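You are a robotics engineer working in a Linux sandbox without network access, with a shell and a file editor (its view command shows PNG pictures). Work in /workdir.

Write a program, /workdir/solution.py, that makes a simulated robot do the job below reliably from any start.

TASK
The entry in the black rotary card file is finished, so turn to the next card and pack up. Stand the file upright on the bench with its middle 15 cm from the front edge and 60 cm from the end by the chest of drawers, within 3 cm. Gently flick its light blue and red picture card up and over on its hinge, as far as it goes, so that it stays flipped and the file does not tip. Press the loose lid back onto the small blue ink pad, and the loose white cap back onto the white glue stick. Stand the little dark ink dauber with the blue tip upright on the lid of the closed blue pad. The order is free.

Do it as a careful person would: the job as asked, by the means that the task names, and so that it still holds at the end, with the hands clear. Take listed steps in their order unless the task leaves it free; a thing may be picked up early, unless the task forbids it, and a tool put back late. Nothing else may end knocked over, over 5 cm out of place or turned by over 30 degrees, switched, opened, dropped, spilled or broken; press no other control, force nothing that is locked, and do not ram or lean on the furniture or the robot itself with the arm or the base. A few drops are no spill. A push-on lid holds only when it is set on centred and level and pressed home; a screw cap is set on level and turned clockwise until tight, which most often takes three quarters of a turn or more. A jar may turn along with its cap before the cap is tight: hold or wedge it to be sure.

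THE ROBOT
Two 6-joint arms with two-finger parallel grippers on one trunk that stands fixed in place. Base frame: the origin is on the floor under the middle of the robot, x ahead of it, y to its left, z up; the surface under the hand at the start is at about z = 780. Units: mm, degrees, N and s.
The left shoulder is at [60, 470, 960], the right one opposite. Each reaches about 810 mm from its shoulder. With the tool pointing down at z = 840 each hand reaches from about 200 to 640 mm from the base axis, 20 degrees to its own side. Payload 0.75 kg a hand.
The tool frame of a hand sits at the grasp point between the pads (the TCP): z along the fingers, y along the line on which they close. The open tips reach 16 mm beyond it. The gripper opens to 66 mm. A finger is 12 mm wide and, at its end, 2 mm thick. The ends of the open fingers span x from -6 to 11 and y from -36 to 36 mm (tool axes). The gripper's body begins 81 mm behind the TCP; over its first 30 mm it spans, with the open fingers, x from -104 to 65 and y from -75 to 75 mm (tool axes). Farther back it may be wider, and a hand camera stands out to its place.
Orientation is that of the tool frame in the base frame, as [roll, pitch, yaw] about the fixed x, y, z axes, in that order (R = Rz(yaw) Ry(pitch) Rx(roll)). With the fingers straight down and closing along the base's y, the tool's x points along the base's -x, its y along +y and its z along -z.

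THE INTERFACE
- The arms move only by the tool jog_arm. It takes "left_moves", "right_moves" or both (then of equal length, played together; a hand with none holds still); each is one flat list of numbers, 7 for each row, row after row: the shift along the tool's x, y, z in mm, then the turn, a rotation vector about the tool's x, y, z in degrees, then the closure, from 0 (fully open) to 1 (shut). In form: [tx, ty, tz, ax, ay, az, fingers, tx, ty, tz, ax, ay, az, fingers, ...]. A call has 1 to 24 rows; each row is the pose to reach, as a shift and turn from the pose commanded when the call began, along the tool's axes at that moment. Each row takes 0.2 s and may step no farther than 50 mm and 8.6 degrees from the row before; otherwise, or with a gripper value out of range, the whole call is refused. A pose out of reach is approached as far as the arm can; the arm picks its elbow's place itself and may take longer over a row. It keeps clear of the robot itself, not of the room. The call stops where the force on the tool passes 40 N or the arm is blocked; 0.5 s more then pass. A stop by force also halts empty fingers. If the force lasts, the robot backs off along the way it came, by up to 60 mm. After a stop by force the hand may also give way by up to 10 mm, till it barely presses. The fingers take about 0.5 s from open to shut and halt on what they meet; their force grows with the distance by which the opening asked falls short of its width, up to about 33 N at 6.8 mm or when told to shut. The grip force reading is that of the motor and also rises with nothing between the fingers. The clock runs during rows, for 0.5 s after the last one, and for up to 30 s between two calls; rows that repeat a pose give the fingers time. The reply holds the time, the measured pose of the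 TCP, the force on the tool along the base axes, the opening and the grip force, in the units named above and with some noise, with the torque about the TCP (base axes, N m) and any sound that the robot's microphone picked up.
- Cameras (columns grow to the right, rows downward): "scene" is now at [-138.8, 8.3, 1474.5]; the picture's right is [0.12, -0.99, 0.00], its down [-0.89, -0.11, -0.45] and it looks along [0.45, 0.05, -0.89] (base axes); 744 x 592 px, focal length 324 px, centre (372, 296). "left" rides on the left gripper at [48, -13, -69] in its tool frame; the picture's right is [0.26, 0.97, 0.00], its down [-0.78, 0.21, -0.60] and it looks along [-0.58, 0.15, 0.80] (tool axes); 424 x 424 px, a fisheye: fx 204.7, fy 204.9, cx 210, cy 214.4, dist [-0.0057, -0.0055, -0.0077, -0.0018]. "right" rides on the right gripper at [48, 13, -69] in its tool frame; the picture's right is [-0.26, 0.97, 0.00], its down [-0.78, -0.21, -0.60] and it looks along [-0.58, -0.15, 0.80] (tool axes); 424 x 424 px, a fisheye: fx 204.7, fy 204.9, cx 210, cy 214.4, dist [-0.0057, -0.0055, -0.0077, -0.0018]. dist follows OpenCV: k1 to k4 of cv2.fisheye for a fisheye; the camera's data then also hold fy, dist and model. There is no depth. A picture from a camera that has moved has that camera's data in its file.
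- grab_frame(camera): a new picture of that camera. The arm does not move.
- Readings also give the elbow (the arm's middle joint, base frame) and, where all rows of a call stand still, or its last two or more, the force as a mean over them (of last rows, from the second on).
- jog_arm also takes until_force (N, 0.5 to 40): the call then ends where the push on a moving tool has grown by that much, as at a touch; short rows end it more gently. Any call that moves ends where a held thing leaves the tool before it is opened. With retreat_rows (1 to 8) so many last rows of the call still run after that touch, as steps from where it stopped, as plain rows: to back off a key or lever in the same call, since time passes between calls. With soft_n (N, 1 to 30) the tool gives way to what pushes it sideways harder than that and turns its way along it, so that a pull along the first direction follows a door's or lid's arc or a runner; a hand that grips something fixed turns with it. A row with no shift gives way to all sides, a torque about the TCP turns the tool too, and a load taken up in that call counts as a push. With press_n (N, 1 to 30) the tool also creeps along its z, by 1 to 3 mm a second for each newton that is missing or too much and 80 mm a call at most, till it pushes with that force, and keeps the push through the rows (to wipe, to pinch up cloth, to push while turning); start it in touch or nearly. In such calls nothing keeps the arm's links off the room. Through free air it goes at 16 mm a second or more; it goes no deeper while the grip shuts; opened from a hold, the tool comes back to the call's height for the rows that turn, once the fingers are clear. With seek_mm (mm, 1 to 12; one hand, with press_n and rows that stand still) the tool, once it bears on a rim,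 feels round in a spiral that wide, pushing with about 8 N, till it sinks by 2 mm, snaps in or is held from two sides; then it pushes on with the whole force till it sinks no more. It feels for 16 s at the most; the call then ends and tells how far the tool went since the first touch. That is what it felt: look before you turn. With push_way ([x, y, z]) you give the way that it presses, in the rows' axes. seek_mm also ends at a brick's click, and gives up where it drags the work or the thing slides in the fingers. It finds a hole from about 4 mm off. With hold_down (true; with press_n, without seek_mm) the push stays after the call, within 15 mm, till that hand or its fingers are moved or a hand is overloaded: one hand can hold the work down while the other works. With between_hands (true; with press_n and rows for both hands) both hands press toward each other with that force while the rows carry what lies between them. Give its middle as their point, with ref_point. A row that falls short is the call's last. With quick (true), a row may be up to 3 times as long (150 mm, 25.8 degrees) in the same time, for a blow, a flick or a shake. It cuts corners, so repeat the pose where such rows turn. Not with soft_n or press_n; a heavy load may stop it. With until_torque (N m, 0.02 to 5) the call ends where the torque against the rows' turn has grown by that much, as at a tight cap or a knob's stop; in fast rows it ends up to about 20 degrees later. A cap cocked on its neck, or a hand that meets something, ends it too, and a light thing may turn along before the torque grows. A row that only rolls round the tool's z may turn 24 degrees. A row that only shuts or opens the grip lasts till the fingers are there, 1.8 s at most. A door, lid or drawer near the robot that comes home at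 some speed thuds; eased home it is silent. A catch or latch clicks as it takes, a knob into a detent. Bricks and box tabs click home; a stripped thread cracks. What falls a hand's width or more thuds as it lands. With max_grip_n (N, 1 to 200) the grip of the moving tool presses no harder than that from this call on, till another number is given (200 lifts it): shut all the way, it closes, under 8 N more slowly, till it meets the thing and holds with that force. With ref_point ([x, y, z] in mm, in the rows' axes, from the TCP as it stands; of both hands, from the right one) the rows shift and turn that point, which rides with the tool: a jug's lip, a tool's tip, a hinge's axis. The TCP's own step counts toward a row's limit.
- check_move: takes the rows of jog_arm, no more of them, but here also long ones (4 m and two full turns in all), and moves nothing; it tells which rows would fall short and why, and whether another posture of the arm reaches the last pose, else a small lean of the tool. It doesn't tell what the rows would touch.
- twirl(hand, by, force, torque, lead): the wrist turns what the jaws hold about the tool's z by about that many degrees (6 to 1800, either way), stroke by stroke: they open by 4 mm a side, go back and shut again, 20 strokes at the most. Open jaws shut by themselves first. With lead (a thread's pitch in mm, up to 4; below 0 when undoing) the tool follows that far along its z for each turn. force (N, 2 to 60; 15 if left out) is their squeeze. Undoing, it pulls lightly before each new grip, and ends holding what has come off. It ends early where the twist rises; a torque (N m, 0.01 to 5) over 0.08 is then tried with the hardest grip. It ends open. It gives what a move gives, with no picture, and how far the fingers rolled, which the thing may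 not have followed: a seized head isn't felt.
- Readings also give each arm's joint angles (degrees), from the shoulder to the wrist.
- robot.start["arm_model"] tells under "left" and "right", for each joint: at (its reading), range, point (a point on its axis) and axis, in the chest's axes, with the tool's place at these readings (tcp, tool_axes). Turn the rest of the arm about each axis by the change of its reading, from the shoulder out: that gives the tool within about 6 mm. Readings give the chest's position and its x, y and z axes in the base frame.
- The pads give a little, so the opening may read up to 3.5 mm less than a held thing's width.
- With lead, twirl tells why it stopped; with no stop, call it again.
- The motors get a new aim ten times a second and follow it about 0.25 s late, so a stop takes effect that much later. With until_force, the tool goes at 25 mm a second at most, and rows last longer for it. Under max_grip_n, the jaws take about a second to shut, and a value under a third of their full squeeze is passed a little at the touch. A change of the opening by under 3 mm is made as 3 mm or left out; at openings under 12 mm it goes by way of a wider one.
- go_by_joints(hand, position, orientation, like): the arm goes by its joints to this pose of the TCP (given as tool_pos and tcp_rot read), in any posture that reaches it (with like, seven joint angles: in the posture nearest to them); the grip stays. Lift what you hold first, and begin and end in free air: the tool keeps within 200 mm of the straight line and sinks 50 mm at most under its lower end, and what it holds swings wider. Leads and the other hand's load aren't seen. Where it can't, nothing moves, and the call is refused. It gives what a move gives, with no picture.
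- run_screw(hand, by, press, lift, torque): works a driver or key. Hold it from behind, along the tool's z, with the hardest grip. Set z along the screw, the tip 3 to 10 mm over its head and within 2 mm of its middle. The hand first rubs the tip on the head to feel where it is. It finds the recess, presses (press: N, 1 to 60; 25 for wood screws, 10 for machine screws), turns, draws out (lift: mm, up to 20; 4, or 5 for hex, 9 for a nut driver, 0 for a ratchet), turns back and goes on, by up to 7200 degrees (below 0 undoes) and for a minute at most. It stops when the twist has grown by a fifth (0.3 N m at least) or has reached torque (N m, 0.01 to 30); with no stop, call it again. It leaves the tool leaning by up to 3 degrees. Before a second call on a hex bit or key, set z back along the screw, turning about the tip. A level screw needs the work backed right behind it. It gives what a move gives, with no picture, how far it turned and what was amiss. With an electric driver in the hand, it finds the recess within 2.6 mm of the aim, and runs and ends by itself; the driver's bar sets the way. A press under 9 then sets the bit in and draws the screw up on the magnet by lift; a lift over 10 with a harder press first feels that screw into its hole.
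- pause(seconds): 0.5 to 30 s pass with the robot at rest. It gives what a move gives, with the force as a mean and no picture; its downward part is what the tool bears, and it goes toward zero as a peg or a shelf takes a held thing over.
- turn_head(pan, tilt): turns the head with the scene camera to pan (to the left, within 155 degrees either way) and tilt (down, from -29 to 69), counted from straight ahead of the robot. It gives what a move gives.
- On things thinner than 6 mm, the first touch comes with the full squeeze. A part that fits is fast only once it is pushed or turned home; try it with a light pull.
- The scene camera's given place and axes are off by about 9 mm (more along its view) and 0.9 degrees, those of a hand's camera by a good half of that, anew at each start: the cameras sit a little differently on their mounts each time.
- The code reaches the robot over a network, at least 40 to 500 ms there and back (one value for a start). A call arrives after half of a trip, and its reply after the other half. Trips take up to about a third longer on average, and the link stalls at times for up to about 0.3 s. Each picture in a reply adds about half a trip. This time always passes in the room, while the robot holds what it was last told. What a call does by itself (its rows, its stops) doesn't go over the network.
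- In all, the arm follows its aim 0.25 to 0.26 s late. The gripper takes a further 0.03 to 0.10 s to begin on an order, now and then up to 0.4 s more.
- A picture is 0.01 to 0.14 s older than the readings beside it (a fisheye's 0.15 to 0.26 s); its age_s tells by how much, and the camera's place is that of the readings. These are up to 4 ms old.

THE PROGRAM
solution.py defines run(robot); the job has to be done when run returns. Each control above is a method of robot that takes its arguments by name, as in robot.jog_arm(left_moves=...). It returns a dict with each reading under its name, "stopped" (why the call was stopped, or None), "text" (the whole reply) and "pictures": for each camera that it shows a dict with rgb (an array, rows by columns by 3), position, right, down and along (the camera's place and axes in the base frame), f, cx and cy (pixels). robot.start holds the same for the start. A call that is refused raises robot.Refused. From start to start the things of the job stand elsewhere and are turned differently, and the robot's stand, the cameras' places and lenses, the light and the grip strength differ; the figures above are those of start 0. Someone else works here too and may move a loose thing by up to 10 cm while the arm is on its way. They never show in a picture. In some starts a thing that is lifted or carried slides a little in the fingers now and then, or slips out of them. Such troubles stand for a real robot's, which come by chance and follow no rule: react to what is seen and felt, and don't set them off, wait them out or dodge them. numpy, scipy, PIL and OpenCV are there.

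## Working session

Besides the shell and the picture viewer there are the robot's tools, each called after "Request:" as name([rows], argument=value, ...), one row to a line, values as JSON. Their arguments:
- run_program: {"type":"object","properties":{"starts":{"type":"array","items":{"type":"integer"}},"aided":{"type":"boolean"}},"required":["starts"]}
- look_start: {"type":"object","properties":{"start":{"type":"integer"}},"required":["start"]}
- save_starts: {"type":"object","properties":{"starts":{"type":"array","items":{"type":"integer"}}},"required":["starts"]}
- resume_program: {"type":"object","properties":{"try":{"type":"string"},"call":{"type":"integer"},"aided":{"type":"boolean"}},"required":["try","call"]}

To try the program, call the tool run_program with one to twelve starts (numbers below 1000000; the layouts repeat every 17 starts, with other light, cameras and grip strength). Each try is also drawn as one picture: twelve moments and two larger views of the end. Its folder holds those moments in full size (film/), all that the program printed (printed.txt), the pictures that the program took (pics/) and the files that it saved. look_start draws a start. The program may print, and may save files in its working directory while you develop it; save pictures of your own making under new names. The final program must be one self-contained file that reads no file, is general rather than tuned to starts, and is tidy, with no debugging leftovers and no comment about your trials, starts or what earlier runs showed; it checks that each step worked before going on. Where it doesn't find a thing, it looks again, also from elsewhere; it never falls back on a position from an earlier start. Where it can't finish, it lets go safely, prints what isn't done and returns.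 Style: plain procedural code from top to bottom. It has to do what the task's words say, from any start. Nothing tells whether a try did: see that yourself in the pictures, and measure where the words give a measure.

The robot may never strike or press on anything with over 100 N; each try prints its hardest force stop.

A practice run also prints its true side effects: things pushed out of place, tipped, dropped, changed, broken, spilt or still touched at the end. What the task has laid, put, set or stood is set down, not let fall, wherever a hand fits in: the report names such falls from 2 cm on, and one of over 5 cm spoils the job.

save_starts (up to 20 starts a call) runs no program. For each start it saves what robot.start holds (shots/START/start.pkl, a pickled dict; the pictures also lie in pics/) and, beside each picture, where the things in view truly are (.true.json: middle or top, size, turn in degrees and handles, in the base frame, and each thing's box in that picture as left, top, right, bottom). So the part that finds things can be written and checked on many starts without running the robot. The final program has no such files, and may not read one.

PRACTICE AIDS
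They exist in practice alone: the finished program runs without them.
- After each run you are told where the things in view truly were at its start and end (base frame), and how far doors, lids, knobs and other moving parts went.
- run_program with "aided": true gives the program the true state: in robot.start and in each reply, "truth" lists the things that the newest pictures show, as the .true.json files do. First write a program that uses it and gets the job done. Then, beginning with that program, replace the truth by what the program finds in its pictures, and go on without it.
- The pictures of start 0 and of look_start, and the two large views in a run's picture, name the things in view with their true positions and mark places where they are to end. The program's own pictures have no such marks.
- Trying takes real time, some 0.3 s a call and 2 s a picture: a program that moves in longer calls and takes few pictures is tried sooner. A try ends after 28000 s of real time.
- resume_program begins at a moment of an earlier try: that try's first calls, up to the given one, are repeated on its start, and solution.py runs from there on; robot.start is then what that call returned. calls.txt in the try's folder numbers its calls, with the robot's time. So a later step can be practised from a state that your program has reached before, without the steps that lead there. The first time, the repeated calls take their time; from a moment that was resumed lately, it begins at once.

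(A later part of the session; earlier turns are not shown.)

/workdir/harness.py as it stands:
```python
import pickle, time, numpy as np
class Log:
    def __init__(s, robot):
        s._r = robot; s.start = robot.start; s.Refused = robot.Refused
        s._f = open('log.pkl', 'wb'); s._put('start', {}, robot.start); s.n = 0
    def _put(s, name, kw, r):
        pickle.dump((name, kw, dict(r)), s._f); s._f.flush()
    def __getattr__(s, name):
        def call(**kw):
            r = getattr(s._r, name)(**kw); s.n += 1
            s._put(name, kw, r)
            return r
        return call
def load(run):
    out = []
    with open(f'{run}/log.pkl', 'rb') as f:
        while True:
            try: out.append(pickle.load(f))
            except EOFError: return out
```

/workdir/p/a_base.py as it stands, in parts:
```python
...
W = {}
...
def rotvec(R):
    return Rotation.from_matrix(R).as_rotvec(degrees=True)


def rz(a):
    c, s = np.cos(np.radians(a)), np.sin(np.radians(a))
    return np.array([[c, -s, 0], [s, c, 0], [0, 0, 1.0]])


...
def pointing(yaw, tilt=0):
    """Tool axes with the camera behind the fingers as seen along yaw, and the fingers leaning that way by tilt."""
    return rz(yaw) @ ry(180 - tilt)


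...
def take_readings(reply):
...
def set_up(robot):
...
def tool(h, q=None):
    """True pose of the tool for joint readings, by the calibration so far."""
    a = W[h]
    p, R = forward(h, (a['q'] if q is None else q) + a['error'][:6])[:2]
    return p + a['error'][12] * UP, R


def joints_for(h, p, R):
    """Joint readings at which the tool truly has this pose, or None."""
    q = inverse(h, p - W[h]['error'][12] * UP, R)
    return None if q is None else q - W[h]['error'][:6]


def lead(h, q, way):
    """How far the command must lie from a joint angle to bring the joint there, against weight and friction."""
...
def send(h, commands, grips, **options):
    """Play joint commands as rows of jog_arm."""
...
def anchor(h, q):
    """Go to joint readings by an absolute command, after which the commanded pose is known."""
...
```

Request:
run_program(starts=[20,23,25], aided=true)

```text
start 20: the program ran to its end; ended at 218 s after 152 calls; force stops 0; side effects: none; picture: runs/005_start20/film.png
truly, at the start (base frame, mm): rotary card file middle [567.0, 73.0, 817.0], turned -7.0 degrees; bench front strip top [410.0, 330.0, 780.0], turned -90.0 degrees; front art card middle [564.0, 55.0, 846.0], turned to 0.0 degrees (shut 0.0, open -138.0); blue ink pad middle [591.0, 250.0, 786.0], turned -85.0 degrees; glue stick middle [492.0, -293.0, 833.0], turned -100.0 degrees; blue ink dauber middle [438.0, 381.0, 793.0], turned -175.0 degrees; blue ink pad lid middle [450.0, 270.0, 785.0], turned -90.0 degrees; glue stick cap middle [430.0, -120.0, 797.0], turned -90.0 degrees; card file knob middle [568.0, 84.0, 824.0], turned to -0.0 degrees (shut 0.0, open 360.0); back art card middle [571.0, 109.0, 851.0], turned to -0.0 degrees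 (shut 0.0, open 138.0); wet wipes pack middle [717.0, -112.0, 788.0], turned -84.0 degrees
truly, at the end (base frame, mm): rotary card file middle [567.0, 73.0, 817.0], turned -7.0 degrees; bench front strip top [410.0, 330.0, 780.0], turned -90.0 degrees; front art card middle [564.0, 55.0, 846.0], turned to 0.0 degrees (shut 0.0, open -138.0); blue ink pad middle [591.0, 250.0, 786.0], turned -85.0 degrees; glue stick middle [492.0, -293.0, 833.0], turned -100.0 degrees; blue ink dauber middle [438.0, 381.0, 793.0], turned -175.0 degrees; blue ink pad lid middle [450.0, 270.0, 785.0], turned -90.0 degrees; black marker middle [603.0, 602.0, 788.0], turned -137.0 degrees
truly, parts that move: front art card turns from 0 (shut) to -138 (open) degrees: 0 at the start, 0 to 0 on the way, 0 at the end; card file knob turns from 0 (shut) to 360 (open) degrees: -0 at the start, -0 to -0 on the way, -0 at the end; back art card turns from 0 (shut) to 138 (open) degrees: -0 at the start, -0 to -0 on the way, -0 at the end
r [-0.07  0.12 -0.16  0.16  0.16 -0.36] tcp [ 0.46 -0.06 -0.1 ] 3.1
last
right 4 dq [ 0.03  0.63  0.65  0.43 -1.09 -0.09] err [-0.04  0.14 -0.11  0.6   0.27 -0.47] tcp [-0.51  0.54 -0.77] 3.0
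--- [ 490.7  -316.07  920.65]
right 10 dq [ -4.    21.71 -41.33  -0.24  49.   -19.41] err [-0.04  0.01  0.4  -0.09 -0.73 -0.17] tcp [ 0.9  -0.36 -2.11] 5.5
down
right 6 dq [ 0.1   1.85  4.39  0.37 -5.91 -0.  ] err [ 0.06 -0.13  0.04  0.28  0.12 -0.18] tcp [-0.95  1.16  0.87] 3.9
right 1 dq [-0.24  0.19  0.   -0.23 -0.07  0.22] err [-0.18  0.06  0.04  0.04  0.05  0.04] tcp [ 0.03 -1.33 -0.66] 2.0
right 1 dq [ 0.17 -0.07 -0.12 -0.32 -0.22 -0.02] err [-0.01 -0.01 -0.08 -0.28 -0.17  0.02] tcp [ 1.27 -0.61  0.46] 2.7
right 1 dq [ 0.03 -0.11  0.14  0.42  0.02 -0.  ] err [ 0.02 -0.12  0.07  0.14 -0.16  0.02] tcp [0.06 0.69 0.67] 2.3
right 1 dq [ 0.02 -0.01 -0.   -0.06  0.4  -0.23] err [ 0.04 -0.14  0.06  0.08  0.25 -0.21] tcp [-1.23  0.2   0.76] 3.4
right 1 dq [ 0.01  0.49 -0.53 -0.19 -0.04  0.43] err [ 0.05  0.35 -0.47 -0.1   0.2   0.23] tcp [ 1.35  0.53 -0.48] 2.2
right 1 dq [-0.09 -0.14  0.18  0.33 -0.12 -0.2 ] err [-0.05  0.21 -0.29  0.23  0.09  0.03] tcp [ 0.86  0.73 -0.2 ] 2.2
right 1 dq [-0.02 -0.13  0.02  0.01  0.03 -0.31] err [-0.06  0.07 -0.27  0.23  0.11 -0.28] tcp [0.81 0.57 0.77] 2.3
side
right 2 dq [ 0.09  0.03  0.62 -0.3  -0.46  0.19] err [ 0.02 -0.02  0.14 -0.07 -0.02 -0.1 ] tcp [-0.58 -0.26 -0.54] 2.7
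right 1 dq [ 0.02  0.13 -0.15  0.07 -0.09 -0.  ] err [ 0.04  0.11 -0.01  0.   -0.11 -0.1 ] tcp [ 0.21  0.42 -0.81] 2.2
right 1 dq [-0.01 -0.44 -0.06 -0.1   0.18  0.21] err [ 0.03 -0.33 -0.06 -0.1   0.07  0.11] tcp [0.33 0.03 2.96] 2.6
right 2 dq [-0.07  0.33  0.31 -0.01 -0.22 -0.03] err [-0.04 -0.    0.24 -0.11 -0.15  0.08] tcp [-0.48 -0.88 -1.21] 2.5
right 1 dq [ 0.06  0.25 -0.35  0.2   0.21 -0.35] err [ 0.03  0.25 -0.11  0.08  0.07 -0.27] tcp [-0.03  0.5  -1.47] 2.1
right 1 dq [ 0.   -0.03 -0.01 -0.   -0.05  0.45] err [ 0.03  0.22 -0.12  0.08  0.02  0.19] tcp [ 0.2   0.61 -1.2 ] 2.1
right 1 dq [ 0.01 -0.17  0.08  0.02  0.05 -0.4 ] err [ 0.04  0.05 -0.04  0.1   0.07 -0.21] tcp [-0.31  0.57 -0.23] 2.9
right 1 dq [-0.1  -0.04  0.05 -0.51 -0.06  0.33] err [-0.06  0.01  0.02 -0.41  0.01  0.12] tcp [ 0.49 -1.79 -0.17] 2.0
last
right 4 dq [ 0.16  0.39  0.83  0.3  -1.26 -0.02] err [ 0.1   0.03  0.24 -0.11 -0.26  0.1 ] tcp [-0.49  0.26 -1.4 ] 2.9
right 13 dq [-14.86 -45.75  22.18   0.1   23.4   20.7 ] err [ 0.14  0.02 -0.33 -0.01  0.14  0.14] tcp [0.51 0.6  1.63] 6.9

start 23: the program ran to its end; ended at 240 s after 139 calls; force stops 0; side effects: none; picture: runs/005_start23/film.png
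truly, at the start (base frame, mm): rotary card file middle [458.0, -100.0, 817.0], turned 0.0 degrees; bench front strip top [360.0, 280.0, 780.0], turned -90.0 degrees; front art card middle [458.0, -118.0, 846.0], turned to 0.0 degrees (shut 0.0, open -138.0); blue ink pad middle [473.0, 116.0, 786.0], turned 95.0 degrees; glue stick middle [499.0, -312.0, 833.0], turned 123.0 degrees; blue ink dauber middle [364.0, 306.0, 793.0], turned -86.0 degrees; blue ink pad lid middle [400.0, 220.0, 785.0], turned -90.0 degrees; glue stick cap middle [380.0, -170.0, 797.0], turned -90.0 degrees; back art card middle [458.0, -64.0, 851.0], turned to -0.0 degrees (shut 0.0, open 138.0); card file knob middle [458.0, -89.0, 824.0], turned to -0.0 degrees (shut 0.0, open 360.0); wet wipes pack middle [667.0, -161.0, 788.0], turned -84.0 degrees; manila tag middle [675.0, -365.0, 780.0], turned -94.0 degrees; bottom tape strip middle [688.0, 263.0, 783.0], turned -90.0 degrees
truly, at the end (base frame, mm): rotary card file middle [458.0, -100.0, 817.0], turned 0.0 degrees; bench front strip top [360.0, 280.0, 780.0], turned -90.0 degrees; front art card middle [458.0, -118.0, 846.0], turned to 0.0 degrees (shut 0.0, open -138.0); blue ink pad middle [473.0, 116.0, 786.0], turned 95.0 degrees; glue stick middle [499.0, -312.0, 833.0], turned 123.0 degrees; blue ink dauber middle [364.0, 306.0, 793.0], turned -86.0 degrees; blue ink pad lid middle [400.0, 220.0, 785.0], turned -90.0 degrees; black marker middle [553.0, 552.0, 788.0], turned -137.0 degrees; glue stick cap middle [380.0, -170.0, 797.0], turned -90.0 degrees
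truly, parts that move: front art card turns from 0 (shut) to -138 (open) degrees: 0 at the start, 0 to 0 on the way, 0 at the end; back art card turns from 0 (shut) to 138 (open) degrees: -0 at the start, -0 to -0 on the way, -0 at the end; card file knob turns from 0 (shut) to 360 (open) degrees: -0 at the start, -0 to -0 on the way, -0 at the end
-0.07 -0.03  0.02  0.32  0.05 -0.57] tcp [-0.26 -0.06  0.03] 4.1
side
right 1 dq [-0.08  0.13  0.33 -0.52 -0.4   0.52] err [ 0.02  0.08 -0.04 -0.37  0.07  0.24] tcp [ 0.07 -0.47 -0.53] 2.5
right 1 dq [-0.12 -0.01  0.08  0.41 -0.02 -0.52] err [-0.1   0.07  0.04  0.05  0.05 -0.28] tcp [-0.25 -0.81 -0.93] 2.8
right 1 dq [ 0.01 -0.3  -0.02  0.09 -0.3  -0.  ] err [-0.09 -0.22  0.01  0.13 -0.25 -0.28] tcp [ 0.91 -0.34  2.27] 2.7
right 1 dq [ 0.02  0.09  0.03  0.14 -0.08  0.03] err [-0.07 -0.13  0.04  0.28 -0.33 -0.25] tcp [0.86 0.04 1.46] 2.8
right 1 dq [ 0.32  0.25 -0.1  -0.73  0.2   0.88] err [ 0.25  0.11 -0.06 -0.46 -0.13  0.64] tcp [ 0.42  1.41 -0.32] 2.5
right 1 dq [-0.37 -0.14  0.1   0.95  0.37 -1.18] err [-0.12 -0.02  0.03  0.49  0.24 -0.54] tcp [-0.83 -0.3  -0.41] 2.3
right 1 dq [ 0.17 -0.08  0.12 -0.49 -0.26  0.54] err [ 0.04 -0.1   0.15  0.   -0.02  0.  ] tcp [-0.76  0.24 -0.03] 2.3
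right 1 dq [ 0.03  0.14 -0.21 -0.23 -0.04  0.55] err [ 0.08  0.04 -0.06 -0.23 -0.06  0.55] tcp [0.42 0.31 0.17] 2.5
last
right 4 dq [-0.26  0.36  0.91  0.74 -1.37 -0.92] err [-0.19 -0.16  0.35  0.5  -0.37 -0.37] tcp [-0.55 -0.85 -0.19] 4.5
--- [ 464.82 -318.29  923.92]
right 15 dq [  9.73 -12.84   7.09  -0.84   5.78 -51.49] err [ 0.16  0.01 -0.18 -0.16  0.03  0.15] tcp [0.51 1.12 1.09] 7.6
down
right 7 dq [-0.13  3.72  4.18 -0.29 -7.4   0.4 ] err [ 0.03  0.07 -0.07 -0.45  0.35  0.56] tcp [-0.46 -0.76 -0.72] 4.8
right 1 dq [-0.02 -0.08  0.11  0.38 -0.39 -0.42] err [ 0.   -0.01  0.04 -0.07 -0.04  0.14] tcp [-0.04 -0.13 -0.11] 2.7
side
right 2 dq [-0.64 -0.13  0.17  0.7  -0.05 -1.19] err [ 0.07 -0.16 -0.22 -0.14  0.35  0.25] tcp [0.17 0.41 1.94] 2.6
right 1 dq [-0.27  0.11  0.46  0.68 -0.86 -0.91] err [-0.19 -0.05  0.25  0.54 -0.51 -0.66] tcp [ 0.35 -0.54 -0.2 ] 2.3
right 1 dq [ 0.15  0.07  0.08 -0.82  0.13  0.78] err [-0.04  0.01  0.33 -0.28 -0.38  0.13] tcp [-0.47 -0.99 -1.47] 3.3
right 1 dq [ 0.04  0.04 -0.19 -0.08  0.18  0.1 ] err [ 0.    0.06  0.13 -0.37 -0.2   0.23] tcp [ 0.01 -0.63 -0.91] 2.3
right 1 dq [ 0.04 -0.05 -0.64  0.93  0.89 -1.07] err [ 0.04  0.01 -0.51  0.56  0.68 -0.84] tcp [0.39 1.51 1.86] 2.6
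right 1 dq [-0.15 -0.13  0.68  0.1  -0.96  0.19] err [-0.11 -0.12  0.17  0.66 -0.27 -0.65] tcp [-0.17  0.19  0.3 ] 2.4
last
right 4 dq [ 0.02  0.86  0.39 -0.38 -0.71  0.22] err [-0.09  0.1   0.04  0.25  0.18 -0.39] tcp [-0.73 -0.54 -1.32] 3.7
right 22 dq [-15.06 -26.79 -10.82  -1.38  66.76  69.59] err [-0.07 -0.25  0.1  -0.33 -0.38  0.19] tcp [ 0.61 -1.39  0.55] 11.5

start 25: the program ran to its end; ended at 264 s after 171 calls; force stops 0; side effects: none; picture: runs/005_start25/film.png
truly, at the start (base frame, mm): rotary card file middle [436.0, -25.0, 817.0], turned 134.0 degrees; bench front strip top [360.0, 330.0, 780.0], turned -90.0 degrees; front art card middle [449.0, -13.0, 846.0], turned to 0.0 degrees (shut 0.0, open -138.0); blue ink pad middle [499.0, 188.0, 786.0], turned 66.0 degrees; glue stick middle [498.0, -304.0, 833.0], turned -40.0 degrees; blue ink dauber middle [448.0, 390.0, 793.0], turned 44.0 degrees; blue ink pad lid middle [400.0, 270.0, 785.0], turned -90.0 degrees; back art card middle [410.0, -50.0, 851.0], turned to -0.0 degrees (shut 0.0, open 138.0); glue stick cap middle [380.0, -120.0, 797.0], turned -90.0 degrees; card file knob middle [428.0, -33.0, 824.0], turned to -0.0 degrees (shut 0.0, open 360.0); wet wipes pack middle [667.0, -111.0, 788.0], turned -84.0 degrees
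truly, at the end (base frame, mm): rotary card file middle [436.0, -25.0, 817.0], turned 134.0 degrees; bench front strip top [360.0, 330.0, 780.0], turned -90.0 degrees; front art card middle [449.0, -13.0, 846.0], turned to 0.0 degrees (shut 0.0, open -138.0); blue ink pad middle [499.0, 188.0, 786.0], turned 66.0 degrees; glue stick middle [498.0, -304.0, 833.0], turned -40.0 degrees; blue ink dauber middle [448.0, 390.0, 793.0], turned 44.0 degrees; blue ink pad lid middle [400.0, 270.0, 785.0], turned -90.0 degrees; black marker middle [553.0, 602.0, 788.0], turned -137.0 degrees; glue stick cap middle [380.0, -120.0, 797.0], turned -90.0 degrees
truly, parts that move: front art card turns from 0 (shut) to -138 (open) degrees: 0 at the start, 0 to 0 on the way, 0 at the end; back art card turns from 0 (shut) to 138 (open) degrees: -0 at the start, -0 to -0 on the way, -0 at the end; card file knob turns from 0 (shut) to 360 (open) degrees: -0 at the start, -0 to -0 on the way, -0 at the end; water mister pump slides from 0 (shut) to 6 (open) mm: -0 at the start, -0 to -0 on the way, -0 at the end
0.23 -0.24  0.2  -0.04 -0.42] tcp [ 0.8   0.95 -0.48] 2.3
side
right 2 dq [ 0.31 -0.    1.17  0.   -0.9   0.37] err [-0.09  0.01  0.85  0.31 -0.64 -0.43] tcp [-1.61 -1.41 -4.5 ] 2.7
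right 2 dq [ 0.24  0.02 -0.95 -0.4   0.74  0.45] err [ 0.15  0.04 -0.1  -0.09  0.1   0.01] tcp [-0.59  0.82  0.2 ] 3.1
right 1 dq [-0.11 -0.59  0.23  0.21 -0.13  0.01] err [ 0.04 -0.55  0.13  0.13 -0.03  0.02] tcp [-0.79  0.21  3.85] 2.6
right 2 dq [-0.28  0.36 -0.04 -0.01  0.07 -0.21] err [-0.24 -0.19  0.09  0.12  0.04 -0.19] tcp [ 0.78 -1.53  0.98] 2.7
right 1 dq [ 0.21  0.02  0.02 -0.4  -0.06  0.39] err [-0.03 -0.16  0.11 -0.28 -0.02  0.21] tcp [ 0.45 -1.06  0.73] 2.2
right 1 dq [ 0.12  0.41 -0.44  0.    0.05 -0.14] err [ 0.09  0.25 -0.33 -0.28  0.03  0.07] tcp [ 1.09  1.02 -0.15] 2.4
right 1 dq [-0.01 -0.23  0.33  0.49  0.05 -0.06] err [0.08 0.01 0.   0.21 0.08 0.01] tcp [-1.14  0.73 -0.19] 2.3
right 1 dq [-0.01 -0.05  0.04 -0.21 -0.03 -0.01] err [ 0.07 -0.04  0.04  0.    0.05 -0.  ] tcp [-0.73  0.17 -0.02] 2.8
last
right 4 dq [-0.06  0.41  0.08 -0.27 -0.25  0.  ] err [ 0.01  0.01 -0.53 -0.26  0.82  0.  ] tcp [ 0.43 -0.51  2.32] 3.4
--- [ 366.28 -352.27  948.99]
right 10 dq [-24.72 -30.63  27.76   0.77   2.63 -14.51] err [-0.32  0.12 -0.24  0.4   0.16 -0.36] tcp [ 0.83 -0.35  0.55] 5.6
down
right 7 dq [ 0.5   2.81  5.75 -0.79 -8.69  0.4 ] err [ 0.18  0.14  0.11 -0.39 -0.33  0.04] tcp [ 0.47  0.18 -1.12] 4.2
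right 1 dq [ 0.01 -0.31 -0.01 -0.02  0.31  0.31] err [ 0.19 -0.17  0.1  -0.41 -0.02  0.35] tcp [-0.41 -0.16  0.45] 2.1
right 1 dq [-0.43 -0.05 -0.15  0.81  0.09 -0.31] err [-0.23 -0.22 -0.05  0.4   0.07  0.04] tcp [ 0.18 -0.21  1.5 ] 2.2
right 1 dq [ 0.21  0.06  0.58 -0.48 -0.41 -0.28] err [-0.02 -0.16  0.53 -0.09 -0.34 -0.25] tcp [-1.5  -0.97 -1.76] 2.1
right 1 dq [ 0.22  0.09 -0.24  0.11  0.03  0.71] err [ 0.2  -0.07  0.29  0.02 -0.31  0.47] tcp [-0.91  0.92 -0.96] 2.6
right 1 dq [-0.14  0.01 -0.25 -0.01  0.31 -0.21] err [ 0.06 -0.06  0.04  0.01 -0.    0.26] tcp [-0.3   0.25  0.09] 2.7
side
right 1 dq [ 0.44  0.32  0.13 -0.01 -0.3  -0.12] err [ 0.27  0.34 -0.33  0.08  0.12 -0.13] tcp [ 0.64  2.1  -0.17] 2.4
right 1 dq [-0.12 -0.4   0.39 -0.4  -0.19  0.5 ] err [ 0.15 -0.06  0.06 -0.32 -0.07  0.37] tcp [-0.08 -0.04  0.05] 2.2
last
right 4 dq [-0.34  0.96  0.75  0.61 -1.32 -0.68] err [-0.19  0.37  0.08  0.29 -0.13 -0.32] tcp [-0.01 -0.33 -2.45] 3.4
right 9 dq [-16.45 -12.53 -18.04  -0.22  44.99 -20.53] err [-0.14 -0.07 -0.23 -0.01  0.05  0.06] tcp [ 0.45 -0.6   1.53] 5.1
```

```bash
cd /workdir; head -c 2600 runs/005_start23/printed.txt; echo; cat > t6.py <<'E'
import pickle,numpy as np,sys
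np.set_printoptions(precision=2, suppress=True, linewidth=200,floatmode='fixed',sign=' ')
R=pickle.load(open('runs/005_start23/rec.pkl','rb'))
pa=None
for r in R[:45]:
    if pa is not None: print(len(r['path']),'daim',r['aim']-pa,'dq',r['q']-r['before'],'lead',r['aim']-r['q'])
    pa=r['aim']
E
python3 t6.py; head -30 runs/005_start23/calls.txt
```

```text
clock: 1.9
left_tool_pos: [300.4, 450.0, 1073.6]
left_tcp_rot: [179.6, -1.3, 179.9]
left_force: [11.8, -1.3, 5.6]
left_moment: [-0.09, -0.31, 0.01]
left_width: 66.0
left_grip_force: 0.1
left_joint angles: [5.0, -21.3, 0.0, 109.0, -0.3, 93.8, 4.9]
left_elbow: [7.0, 474.8, 1260.9]
right_tool_pos: [373.6, -186.9, 991.6]
right_tcp_rot: [-179.6, -0.6, -179.9]
right_force: [-2.7, -3.0, -1.5]
right_moment: [0.12, -0.23, -0.06]
right_width: 66.0
right_grip_force: 0.0
right_joint angles: [42.0, 13.7, 0.0, 85.2, 0.1, 82.0, 41.9]
right_elbow: [156.1, -383.8, 1236.8]
chest position: [0.0, 0.1, 960.0]
chest axes: [[1.0, 0.0001, 0.0], [-0.0001, 1.0, 0.0], [0.0, 0.0, 1.0]]
head pan, tilt: [-13.5, 49.7] [ 0.36 -1.36  0.27 -0.09  0.21  0.31] [ 1. -1.  1.  1.  1.  1.]
clock: 3.7
left_tool_pos: [299.3, 451.0, 1073.0]
left_tcp_rot: [179.6, -1.5, 180.0]
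left_force: [11.2, -1.8, 3.7]
left_moment: [0.05, -0.31, 0.08]
left_width: 66.0
left_grip_force: 0.1
left_joint angles: [4.8, -21.5, 0.0, 109.2, -0.3, 93.8, 4.7]
left_elbow: [6.1, 474.7, 1261.1]
right_tool_pos: [300.2, -449.6, 1073.2]
right_tcp_rot: [-179.7, -1.3, -179.6]
right_force: [10.6, 2.8, 3.6]
right_moment: [0.11, -0.38, -0.03]
right_width: 66.0
right_grip_force: 0.2
right_joint angles: [5.0, -21.4, 0.0, 109.1, -0.2, 93.7, 4.6]
right_elbow: [6.1, -475.0, 1261.0]
chest position: [0.0, 0.1, 960.0]
chest axes: [[1.0, -0.0001, 0.0], [0.0001, 1.0, 0.0], [0.0, 0.0, 1.0]]
head pan, tilt: [-13.5, 49.7] [-0.39 -1.31  0.16  0.    0.3  -0.05] [-1. -1.  1. -1.  1. -1.]
--- [477.11 215.89 924.98]
left 14 dq [-26.6   49.46 -38.92  -0.45 -10.71  -9.3 ] err [-0.03  0.69  0.99 -0.17 -0.33 -0.16] tcp [ -2.99   0.81 -10.96] 6.8
down
left 5 dq [ 0.01  1.19  4.09  0.2  -5.98  0.64] err [-0.02  0.38 -0.21  0.03  0.47  0.48] tcp [-0.81  0.39 -2.19] 4.7
left 1 dq [-0.08 -0.16  0.5   0.39 -0.63 -0.63] err [-0.1   0.22  0.29  0.42 -0.16 -0.16] tcp [-0.52  1.   -3.34] 2.2
left 1 dq [ 0.18 -0.19 -0.52 -0.46  0.52  0.29] err [ 0.08  0.03 -0.23 -0.03  0.36  0.13] tcp [0.12 0.57 0.92] 2.4
left 1 dq [-0.   -0.1   0.24 -0.07 -0.31  0.01] err [ 0.07 -0.07  0.   -0.11  0.06  0.14] tcp [-0.01  0.32  0.55] 2.3
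left 1 dq [-0.17 -0.    0.09  0.09 -0.03 -0.19] err [-0.09 -0.07  0.1  -0.02  0.03 -0.05] tcp [-0.88 -0.45  0.08] 3.5
left 1 dq [ 0.07  0.39 -0.6   0.2   0.22  0.06] err [-0.02  0.33 -0.5   0.18  0.25  0.01] tcp [ 1.31 -0.27 -0.24] 2.5
left 1 dq [-0.01 -0.4   0.39 -0.07 -0.17 -0.05] err [-0.03 -0.07 -0.1   0.11  0.08 -0.04] tcp [ 0.25 -0.07  1.12] 2.3
left 1 dq [ 0.08  0.01  0.38 -0.23 -0.33  0.17] err [ 0.04 -0.06  0.27 -0.12 -0.25  0.13] tcp [-0.
5 daim [ 0.00  0.91  5.57  0.53 -6.49  0.51] dq [ 0.01  1.19  4.09  0.20 -5.98  0.64] lead [-0.11 -0.41  0.33  0.29 -0.38 -0.16]
1 daim [ 0.00 -2.29  0.20  0.00 -0.35 -0.46] dq [-0.08 -0.16  0.50  0.39 -0.63 -0.63] lead [-0.03 -2.54  0.03 -0.10 -0.10  0.01]
1 daim [ 0.28 -0.22 -1.31 -0.36  0.49  0.07] dq [ 0.18 -0.19 -0.52 -0.46  0.52  0.29] lead [ 0.07 -2.57 -0.75 -0.00 -0.13 -0.21]
1 daim [-0.27  0.00  1.08  0.00 -0.37 -0.06] dq [-0.00 -0.10  0.24 -0.07 -0.31  0.01] lead [-0.19 -2.47  0.09  0.07 -0.19 -0.27]
1 daim [-0.15  2.14  0.00  0.33 -0.04 -0.18] dq [-0.17 -0.00  0.09  0.09 -0.03 -0.19] lead [-0.18 -0.33 -0.01  0.31 -0.20 -0.25]
1 daim [ 0.34  0.12 -0.86  0.00  0.00  0.17] dq [ 0.07  0.39 -0.60  0.20  0.22  0.06] lead [ 0.09 -0.60 -0.27  0.11 -0.43 -0.15]
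1 daim [ 0.00 -2.31  0.88 -0.30 -0.02  0.00] dq [-0.01 -0.40  0.39 -0.07 -0.17 -0.05] lead [ 0.11 -2.51  0.22 -0.12 -0.28 -0.10]
1 daim [ 0.00  2.10  0.08 -0.08 -0.05 -0.01] dq [ 0.08  0.01  0.38 -0.23 -0.33  0.17] lead [ 0.03 -0.42 -0.08  0.03 -0.00 -0.27]
2 daim [-0.55  0.41 -0.75  0.40 -0.04 -0.41] dq [-0.33  0.31 -0.05  0.19 -0.06 -0.39] lead [-0.19 -0.32 -0.79  0.24  0.02 -0.29]
1 daim [ 0.00  0.03 -0.28 -0.33  0.10  0.00] dq [-0.08  0.05 -0.46 -0.07  0.15 -0.08] lead [-0.11 -0.34 -0.61 -0.02 -0.04 -0.21]
1 daim [ 0.30  0.00  0.77  0.00 -0.10  0.05] dq [ 0.06  0.03 -0.02  0.02 -0.02 -0.17] lead [ 0.13 -0.37  0.19 -0.04 -0.11  0.01]
1 daim [ 0.03  0.00  0.18  0.00  0.00  0.18] dq [-0.01  0.05  0.42  0.03 -0.06 -0.06] lead [ 0.17 -0.42 -0.06 -0.07 -0.06  0.25]
1 daim [ 0.08 -2.18 -0.89 -0.00  0.08  0.20] dq [ 0.10 -0.10 -0.20  0.01  0.20  0.30] lead [ 0.15 -2.50 -0.75 -0.08 -0.19  0.16]
1 daim [-0.40  0.00 -0.07 -0.10 -0.16  0.00] dq [-0.16 -0.13 -0.07  0.03 -0.10 -0.08] lead [-0.08 -2.37 -0.75 -0.21 -0.24  0.24]
1 daim [ 0.37  2.19  0.00 -0.06 -0.04  0.00] dq [ 0.12 -0.02  0.01 -0.11 -0.21  0.12] lead [ 0.16 -0.17 -0.75 -0.16 -0.08  0.12]
1 daim [ 0.00  0.19  0.00  0.00  0.09 -0.42] dq [ 0.16  0.42 -0.11 -0.20  0.01  0.05] lead [ 0.01 -0.40 -0.64  0.05  0.00 -0.36]
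3 daim [-0.28  0.15  1.44  0.42 -0.97 -0.08] dq [-0.01  0.07  0.81  0.02 -0.92 -0.06] lead [-0.26 -0.32 -0.01  0.45 -0.05 -0.38]
16 daim [ 22.91 -31.75  37.93   0.25 -37.73  77.25] dq [ 22.56 -30.04  37.61   0.68 -37.24  76.71] lead [ 0.09 -2.03  0.32  0.02 -0.53  0.16]
7 daim [-0.47  5.04  4.51 -1.09 -8.02  0.02] dq [-0.52  3.29  4.58 -0.30 -8.05 -0.50] lead [ 0.14 -0.28  0.26 -0.76 -0.50  0.68]
1 daim [ 0.78 -1.81  0.03 -0.16 -0.08  0.51] dq [ 0.83 -0.28  0.33 -0.72 -0.35  0.95] lead [ 0.10 -1.80 -0.04 -0.21 -0.23  0.24]
1 daim [-0.39  1.83 -0.94  0.83  0.31 -0.69] dq [-0.30 -0.01  0.02  1.05 -0.03 -0.95] lead [ 0.00  0.04 -1.01 -0.42  0.11  0.50]
1 daim [-0.05  0.28 -0.37 -0.52  0.25  0.47] dq [-0.02  0.52 -0.62 -1.03  0.54  0.98] lead [-0.03 -0.20 -0.76  0.09 -0.18 -0.01]
1 daim [-0.09 -1.89  1.07  0.27 -0.36 -0.18] dq [-0.08 -0.04 -0.03  0.58 -0.02 -0.40] lead [-0.04 -2.05  0.34 -0.23 -0.53  0.20]
1 daim [ 0.20 -0.19  0.34 -0.02 -0.28 -0.04] dq [ 0.12 -0.42  0.62 -0.49 -0.54  0.49] lead [ 0.04 -1.83  0.06  0.24 -0.26 -0.33]
1 daim [-0.18  1.91 -1.22  0.18  0.47 -0.35] dq [ 0.04  0.20 -0.22 -0.12  0.10  0.21] lead [-0.18 -0.12 -0.93  0.54  0.11 -0.88]
2 daim [-0.08  0.69 -0.52  0.42 -0.52 -0.47] dq [-0.33  0.83 -0.82  1.55 -0.01 -1.89] lead [ 0.07 -0.26 -0.63 -0.59 -0.40  0.53]
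1 daim [ 0.25 -1.82  1.15 -0.61 -0.10  1.00] dq [ 0.19 -0.14  0.40 -0.95 -0.28  1.48] lead [ 0.12 -1.94  0.12 -0.26 -0.22  0.05]
4 daim [ 0.00  2.33  0.46 -0.05 -0.99 -0.38] dq [ 0.17  0.47  0.64 -0.75 -0.98  0.24] lead [-0.05 -0.08 -0.06  0.45 -0.22 -0.57]
19 daim [-10.31  -2.03 -13.04   0.32  12.78 -86.88] dq [-10.18  -0.27 -12.39   0.72  12.71 -86.93] lead [-0.18 -1.84 -0.72  0.05 -0.15 -0.52]
7 daim [-0.15  4.92  5.29  0.00 -7.93 -0.04] dq [-0.15  3.22  4.48 -0.13 -7.72 -0.30] lead [-0.17 -0.15  0.09  0.18 -0.36 -0.26]
1 daim [ 0.00 -1.95  0.04 -0.01  0.38  0.72] dq [-0.01 -0.03  0.22  0.02 -0.09  0.31] lead [-0.16 -2.06 -0.10  0.15  0.11  0.15]
1 daim [ 0.00 -0.10 -0.87  0.13  0.15 -0.50] dq [-0.09 -0.21 -0.01  0.44  0.30 -0.42] lead [-0.07 -1.95 -0.96 -0.17 -0.03  0.08]
1 daim [ 0.10  1.91 -0.22 -0.17 -0.44  0.46] dq [ 0.00  0.15 -0.28 -0.28 -0.30  0.50] lead [ 0.02 -0.18 -0.90 -0.05 -0.18  0.03]
1 daim [ 0.13 -1.85  0.94 -0.06  0.36 -0.20] dq [ 0.21 -0.03  0.03  0.13  0.28 -0.37] lead [-0.06 -2.01  0.02 -0.24 -0.10  0.20]
1 daim [-0.25  0.00  0.14 -0.13 -0.22  0.14] dq [-0.11 -0.04  0.02 -0.62  0.01  0.59] lead [-0.20 -1.96  0.13  0.25 -0.33 -0.25]
1 daim [-0.03  0.00  0.10  0.24 -0.16 -0.14] dq [-0.01 -0.04  0.05 -0.00 -0.01 -0.00] lead [-0.23 -1.92  0.18  0.49 -0.48 -0.39]
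1 daim [ 0.00  1.80  0.00  0.43 -0.13 -0.34] dq [-0.12  0.15  0.07  1.04 -0.17 -0.78] lead [-0.11 -0.27  0.11 -0.12 -0.44  0.05]
1 daim [-0.26  0.36 -1.24 -0.33 -0.24  0.08] dq [-0.21  0.32 -0.38 -0.56 -0.21  0.35] lead [-0.16 -0.22 -0.75  0.11 -0.47 -0.23]
1 daim [ 0.27  0.00  1.10  0.13  0.00 -0.17] dq [ 0.01  0.03  0.27 -0.08 -0.41  0.10] lead [ 0.09 -0.26  0.08  0.33 -0.06 -0.50]
1 daim [ 0.15  0.00 -0.97  0.15  0.37 -0.26] dq [ 0.23 -0.03  0.04  0.24  0.33 -0.36] lead [ 0.01 -0.23 -0.92  0.24 -0.01 -0.40]
1 daim [-0.35  0.00 -0.11 -0.19  0.06  0.00] dq [-0.30  0.05 -0.12  0.56 -0.00 -0.84] lead [-0.04 -0.28 -0.92 -0.50  0.05  0.44]
4 daim [ 0.27  0.54  1.57 -0.47 -1.52  0.24] dq [ 0.14  0.41  0.47 -0.87 -1.12  0.64] lead [ 0.10 -0.15  0.18 -0.10 -0.35  0.04]
27 daim [-32.64   5.75 -19.90   0.46  13.68  81.34] dq [-32.48   5.95 -18.99   0.39  13.47  81.09] lead [-0.06 -0.35 -0.73 -0.03 -0.14  0.28]
6 daim [ 0.00  2.25  5.77 -0.71 -7.57  0.20] dq [-0.15  2.09  5.08 -0.53 -7.58  0.47] lead [ 0.08 -0.19 -0.05 -0.22 -0.13  0.01]
1 1.9 s go_by_joints
2 3.7 s go_by_joints
3 7.5 s jog_arm
4 9.6 s jog_arm
5 10.8 s jog_arm
6 12.1 s jog_arm
7 13.4 s jog_arm
8 14.6 s jog_arm
9 15.9 s jog_arm
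10 17.1 s jog_arm
11 18.4 s jog_arm
12 19.9 s jog_arm
13 21.1 s jog_arm
14 22.4 s jog_arm
15 23.6 s jog_arm
16 24.9 s jog_arm
17 26.1 s jog_arm
18 27.4 s jog_arm
19 28.6 s jog_arm
20 30.3 s jog_arm
21 34.5 s jog_arm
22 37.0 s jog_arm
23 38.3 s jog_arm
24 39.5 s jog_arm
25 40.8 s jog_arm
26 42.1 s jog_arm
27 43.3 s jog_arm
28 44.6 s jog_arm
29 46.0 s jog_arm
30 47.3 s jog_arm
```

```bash
cd /workdir; cat > t7.py <<'E'
exec(open('p/a_base.py').read())
from harness import load
import sys
np.set_printoptions(precision=2, suppress=True, linewidth=200,floatmode='fixed',sign=' ')
class Rb: pass
L=load('runs/005_start23'); r=Rb(); r.start=L[0][2]; set_up(r)
for n,k,x in L[2:40]:
    take_readings(x); p,R=tool('right'); print(x['clock'],W['right']['q'],p,rotvec(R@pointing(0).T),x['right_force'])
L=load('runs/003_start10'); r=Rb(); r.start=L[0][2]; set_up(r)
for n,k,x in L[28:40]:
  if 'clock' in x:
    take_readings(x); p,R=tool('left'); print(n,x['clock'],W['left']['q'],p,x['left_force'])
E
python3 t7.py
```

```text
3.7 [  5.00 -21.39 109.11  -0.20  93.65   4.59] [ 300.18 -449.59 1073.27] [-0.31  1.34  0.40] [10.6, 2.8, 3.6]
7.5 [  4.79 -21.53 109.29  -0.18  93.78   4.44] [ 298.92 -450.53 1072.91] [-0.31  1.53  0.34] [8.6, 2.6, 1.4]
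9.6 [  4.78 -21.60 109.37  -0.19  93.77   4.43] [ 298.57 -450.62 1072.81] [-0.31  1.51  0.34] [6.9, 1.5, 1.8]
10.8 [  4.77 -21.63 109.39  -0.19  93.78   4.43] [ 298.41 -450.69 1072.81] [-0.32  1.52  0.33] [7.1, 1.3, 1.4]
12.1 [  4.77 -21.63 109.39  -0.19  93.78   4.43] [ 298.41 -450.69 1072.81] [-0.32  1.52  0.33] [6.2, 2.2, 2.4]
13.4 [  4.73 -21.64 109.40  -0.17  93.79   4.41] [ 298.34 -450.76 1072.81] [-0.30  1.53  0.31] [5.6, 1.0, 1.8]
14.6 [  4.72 -21.65 109.41  -0.18  93.80   4.41] [ 298.27 -450.84 1072.81] [-0.30  1.54  0.31] [6.8, 1.4, 0.5]
15.9 [  4.71 -21.66 109.42  -0.17  93.82   4.45] [ 298.09 -450.88 1072.80] [-0.29  1.57  0.25] [5.0, 0.8, 1.0]
17.1 [  4.70 -21.70 109.45  -0.17  93.82   4.44] [ 297.96 -450.96 1072.81] [-0.30  1.55  0.25] [6.7, 0.8, 0.0]
18.4 [  4.70 -21.70 109.44  -0.17  93.87   4.44] [ 297.83 -450.96 1072.86] [-0.30  1.59  0.25] [5.0, 1.0, 0.0]
19.9 [  4.65 -21.71 109.45  -0.20  93.88   4.42] [ 297.75 -451.26 1072.86] [-0.33  1.60  0.22] [4.9, 2.1, 0.1]
21.1 [  4.65 -21.72 109.46  -0.20  93.89   4.42] [ 297.68 -451.26 1072.87] [-0.33  1.60  0.22] [4.4, 0.6, 0.6]
22.4 [  4.64 -21.73 109.45  -0.21  93.89   4.41] [ 297.67 -451.33 1072.94] [-0.33  1.59  0.22] [5.3, 0.4, 0.8]
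23.6 [  4.64 -21.79 109.48  -0.21  93.86   4.41] [ 297.56 -451.34 1073.03] [-0.33  1.52  0.22] [4.2, 1.4, 0.1]
24.9 [  4.64 -21.81 109.49  -0.21  93.86   4.41] [ 297.49 -451.34 1073.04] [-0.33  1.53  0.22] [4.8, 0.9, 0.1]
26.1 [  4.64 -21.81 109.48  -0.21  93.87   4.41] [ 297.48 -451.34 1073.11] [-0.33  1.52  0.22] [3.8, 0.9, 0.0]
27.4 [  4.63 -21.82 109.49  -0.22  93.88   4.41] [ 297.41 -451.41 1073.12] [-0.34  1.53  0.21] [3.6, 1.1, 0.5]
28.6 [  4.63 -21.83 109.48  -0.22  93.89   4.41] [ 297.40 -451.41 1073.19] [-0.34  1.52  0.21] [4.0, 0.1, 0.2]
30.3 [  4.63 -21.84 109.49  -0.22  93.89   4.41] [ 297.33 -451.41 1073.20] [-0.34  1.52  0.21] [3.1, 1.1, 0.3]
34.5 [  4.64 -21.90 109.53  -0.21  93.90   4.41] [ 297.03 -451.42 1073.24] [-0.33  1.51  0.21] [3.5, 0.7, -0.2]
37.0 [  4.60 -21.92 109.53  -0.19  93.92   4.39] [ 296.95 -451.49 1073.32] [-0.31  1.51  0.20] [2.9, 1.2, -0.3]
38.3 [  4.60 -21.92 109.53  -0.19  93.92   4.39] [ 296.95 -451.49 1073.32] [-0.31  1.51  0.20] [3.4, 0.6, -0.3]
39.5 [  4.60 -21.92 109.52  -0.19  93.93   4.39] [ 296.95 -451.49 1073.39] [-0.31  1.50  0.20] [2.0, 0.7, -0.4]
40.8 [  4.59 -21.92 109.52  -0.20  93.93   4.39] [ 296.95 -451.57 1073.39] [-0.32  1.50  0.19] [2.2, 0.0, 0.1]
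42.1 [  4.59 -21.94 109.52  -0.20  93.94   4.39] [ 296.87 -451.57 1073.47] [-0.32  1.50  0.19] [2.9, -0.4, 0.5]
43.3 [  4.59 -21.94 109.52  -0.20  93.94   4.39] [ 296.87 -451.57 1073.47] [-0.32  1.50  0.19] [2.9, 0.6, 0.4]
44.6 [  4.59 -21.97 109.53  -0.20  93.91   4.39] [ 296.91 -451.57 1073.53] [-0.32  1.45  0.19] [2.8, 0.3, -0.3]
46.0 [  4.59 -21.97 109.52  -0.20  93.92   4.39] [ 296.90 -451.57 1073.61] [-0.32  1.44  0.19] [1.7, -0.2, -0.1]
47.3 [  4.60 -22.01 109.54  -0.20  93.91   4.39] [ 296.76 -451.57 1073.64] [-0.31  1.42  0.19] [2.0, 0.2, -0.1]
49.1 [  4.60 -22.01 109.54  -0.20  93.91   4.39] [ 296.76 -451.57 1073.64] [-0.31  1.42  0.19] [2.5, 1.8, -0.7]
54.0 [  4.60 -22.03 109.54  -0.20  93.93   4.39] [ 296.68 -451.57 1073.72] [-0.31  1.42  0.19] [1.6, 0.6, 0.0]
56.5 [  4.58 -22.02 109.53  -0.21  93.92   4.38] [ 296.75 -451.65 1073.72] [-0.32  1.41  0.19] [2.0, -0.2, 0.6]
57.8 [  4.58 -22.02 109.53  -0.21  93.92   4.38] [ 296.75 -451.65 1073.72] [-0.32  1.41  0.19] [1.7, -0.2, 0.4]
59.0 [  4.58 -22.02 109.53  -0.21  93.92   4.38] [ 296.75 -451.65 1073.72] [-0.32  1.41  0.19] [2.0, 0.4, 0.4]
60.3 [  4.58 -22.02 109.52  -0.21  93.93   4.38] [ 296.75 -451.65 1073.80] [-0.32  1.40  0.19] [1.7, -0.1, -0.2]
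61.5 [  4.58 -22.04 109.53  -0.21  93.93   4.38] [ 296.68 -451.65 1073.80] [-0.32  1.41  0.19] [1.7, 0.7, -0.7]
62.8 [  4.58 -22.04 109.53  -0.21  93.93   4.38] [ 296.68 -451.65 1073.80] [-0.32  1.41  0.19] [0.7, -0.1, -0.6]
64.1 [  4.58 -22.04 109.53  -0.21  93.93   4.38] [ 296.68 -451.65 1073.80] [-0.32  1.41  0.19] [0.9, 0.0, 0.4]
jog_arm 26.5 [-22.49  10.27 110.11  -0.91  60.58   8.18] [ 398.76  326.78  893.21] [13.3, -6.8, -0.8]
jog_arm 28.0 [-22.51  10.17 110.30  -0.53  60.51   8.08] [ 398.43  328.02  892.97] [12.8, -5.1, -1.7]
jog_arm 29.2 [-22.48  10.11 110.42  -0.61  60.28   7.96] [ 398.53  327.91  892.84] [11.8, -5.5, -3.5]
jog_arm 30.7 [-22.41  10.09 110.41  -0.82  60.40   8.25] [ 398.14  327.85  893.00] [4.8, -3.8, -4.9]
jog_arm 32.2 [-22.40  10.06 110.42  -0.61  60.41   8.15] [ 398.37  328.52  893.17] [11.5, -4.7, -2.3]
jog_arm 33.8 [-22.39  10.06 110.44  -0.58  60.45   8.10] [ 398.21  328.78  893.11] [2.5, -0.9, -6.2]
```

```bash
cd /workdir; cat > solution.py <<'E'
import sys; sys.path.insert(0,'/workdir')
exec(open('/workdir/p/a_base.py').read())
from harness import Log
import pickle, time
np.set_printoptions(precision=2, suppress=True, linewidth=200,floatmode='fixed',sign=' ')
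def run(robot):
    robot=Log(robot); set_up(robot); h='left'; a=W[h]
    f=open('id.txt','w')
    P=np.array([450,250,930.]); R0=pointing(-30,10); q0=joints_for(h,P,R0); anchor(h,q0)
    def rep(tag):
        p,R=tool(h); print(tag,W['reply']['clock'],'q',a['q']-q0,'aim',a['aim']-q0,'p',(p-P)@rz(q0[0]),'r',rotvec(R@R0.T)@rz(q0[0]),W['reply'][h+'_force'],file=f,flush=True)
    c=q0+lead(h,q0,np.zeros(6)); rep('anchor')
    for i in range(10): send(h,[c],[0]); rep('hold1')
    for i in range(5): send(h,[c]*10,[0]*10); rep('hold10')
    for i in range(4): take_readings(robot.pause(seconds=1)); rep('pause')
    for i in range(4):
        take_readings(robot.jog_arm(left_moves=[0.]*7)); rep('zero')
    for s in (1,-1):
        for i in range(14):
            c=c+s*np.array([0.06,0.2,0.12,0.1,0.1,0.1])*(1 if s>0 else 1.6); send(h,[c,c],[0,0]); rep('ramp')
    for i in range(4): take_readings(robot.pause(seconds=2)); rep('pause')
E
```

```text
(no output)
```

Request:
run_program(starts=[20,23], aided=true)

```text
start 20: the program ran to its end; ended at 73 s after 56 calls; force stops 0; side effects: none; picture: runs/006_start20/film.png
truly, at the start (base frame, mm): rotary card file middle [567.0, 73.0, 817.0], turned -7.0 degrees; bench front strip top [410.0, 330.0, 780.0], turned -90.0 degrees; front art card middle [564.0, 55.0, 846.0], turned to 0.0 degrees (shut 0.0, open -138.0); blue ink pad middle [591.0, 250.0, 786.0], turned -85.0 degrees; glue stick middle [492.0, -293.0, 833.0], turned -100.0 degrees; blue ink dauber middle [438.0, 381.0, 793.0], turned -175.0 degrees; blue ink pad lid middle [450.0, 270.0, 785.0], turned -90.0 degrees; glue stick cap middle [430.0, -120.0, 797.0], turned -90.0 degrees; card file knob middle [568.0, 84.0,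 824.0], turned to -0.0 degrees (shut 0.0, open 360.0); back art card middle [571.0, 109.0, 851.0], turned to -0.0 degrees (shut 0.0, open 138.0); wet wipes pack middle [717.0, -112.0, 788.0], turned -84.0 degrees
truly, at the end (base frame, mm): rotary card file middle [567.0, 73.0, 817.0], turned -7.0 degrees; bench front strip top [410.0, 330.0, 780.0], turned -90.0 degrees; front art card middle [564.0, 55.0, 846.0], turned to 0.0 degrees (shut 0.0, open -138.0); blue ink pad middle [591.0, 250.0, 786.0], turned -85.0 degrees; glue stick middle [492.0, -293.0, 833.0], turned -100.0 degrees; blue ink dauber middle [438.0, 381.0, 793.0], turned -175.0 degrees; blue ink pad lid middle [450.0, 270.0, 785.0], turned -90.0 degrees; back art card middle [571.0, 109.0, 851.0], turned to -0.0 degrees (shut 0.0, open 138.0); card file knob middle [568.0, 84.0, 824.0], turned to -0.0 degrees (shut 0.0, open 360.0); glue stick cap middle [430.0, -120.0, 797.0], turned -90.0 degrees; bottom tape strip middle [738.0, 313.0, 783.0], turned -90.0 degrees; round paintbrush middle [732.0, 392.0, 787.0], turned 75.0 degrees; centre tape strip middle [826.0, 312.0, 782.0], turned -90.0 degrees; black marker middle [603.0, 602.0, 788.0], turned -137.0 degrees; painted card sheet middle [821.0, 306.0, 782.0], turned -90.0 degrees; right tape strip middle [840.0, 166.0, 782.0], turned -90.0 degrees
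truly, parts that move: front art card turns from 0 (shut) to -138 (open) degrees: 0 at the start, 0 to 0 on the way, 0 at the end; card file knob turns from 0 (shut) to 360 (open) degrees: -0 at the start, -0 to -0 on the way, -0 at the end; back art card turns from 0 (shut) to 138 (open) degrees: -0 at the start, -0 to -0 on the way, -0 at the end

start 23: the program ran to its end; ended at 85 s after 56 calls; force stops 0; side effects: none; picture: runs/006_start23/film.png
truly, at the start (base frame, mm): rotary card file middle [458.0, -100.0, 817.0], turned 0.0 degrees; bench front strip top [360.0, 280.0, 780.0], turned -90.0 degrees; front art card middle [458.0, -118.0, 846.0], turned to 0.0 degrees (shut 0.0, open -138.0); blue ink pad middle [473.0, 116.0, 786.0], turned 95.0 degrees; glue stick middle [499.0, -312.0, 833.0], turned 123.0 degrees; blue ink dauber middle [364.0, 306.0, 793.0], turned -86.0 degrees; blue ink pad lid middle [400.0, 220.0, 785.0], turned -90.0 degrees; glue stick cap middle [380.0, -170.0, 797.0], turned -90.0 degrees; back art card middle [458.0, -64.0, 851.0], turned to -0.0 degrees (shut 0.0, open 138.0); card file knob middle [458.0, -89.0, 824.0], turned to -0.0 degrees (shut 0.0, open 360.0); wet wipes pack middle [667.0, -161.0, 788.0], turned -84.0 degrees; manila tag middle [675.0, -365.0, 780.0], turned -94.0 degrees; bottom tape strip middle [688.0, 263.0, 783.0], turned -90.0 degrees
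truly, at the end (base frame, mm): rotary card file middle [458.0, -100.0, 817.0], turned 0.0 degrees; bench front strip top [360.0, 280.0, 780.0], turned -90.0 degrees; front art card middle [458.0, -118.0, 846.0], turned to 0.0 degrees (shut 0.0, open -138.0); blue ink pad middle [473.0, 116.0, 786.0], turned 95.0 degrees; glue stick middle [499.0, -312.0, 833.0], turned 123.0 degrees; blue ink dauber middle [364.0, 306.0, 793.0], turned -86.0 degrees; blue ink pad lid middle [400.0, 220.0, 785.0], turned -90.0 degrees; glue stick cap middle [380.0, -170.0, 797.0], turned -90.0 degrees; back art card middle [458.0, -64.0, 851.0], turned to -0.0 degrees (shut 0.0, open 138.0); card file knob middle [458.0, -89.0, 824.0], turned to -0.0 degrees (shut 0.0, open 360.0); bottom tape strip middle [688.0, 263.0, 783.0], turned -90.0 degrees; round paintbrush middle [682.0, 342.0, 787.0], turned 75.0 degrees; black marker middle [553.0, 552.0, 788.0], turned -137.0 degrees; wet wipes pack middle [667.0, -161.0, 788.0], turned -84.0 degrees; centre tape strip middle [776.0, 262.0, 782.0], turned -90.0 degrees; painted card sheet middle [771.0, 256.0, 782.0], turned -90.0 degrees
truly, parts that move: front art card turns from 0 (shut) to -138 (open) degrees: 0 at the start, 0 to 0 on the way, 0 at the end; back art card turns from 0 (shut) to 138 (open) degrees: -0 at the start, -0 to -0 on the way, -0 at the end; card file knob turns from 0 (shut) to 360 (open) degrees: -0 at the start, -0 to -0 on the way, -0 at the end
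```

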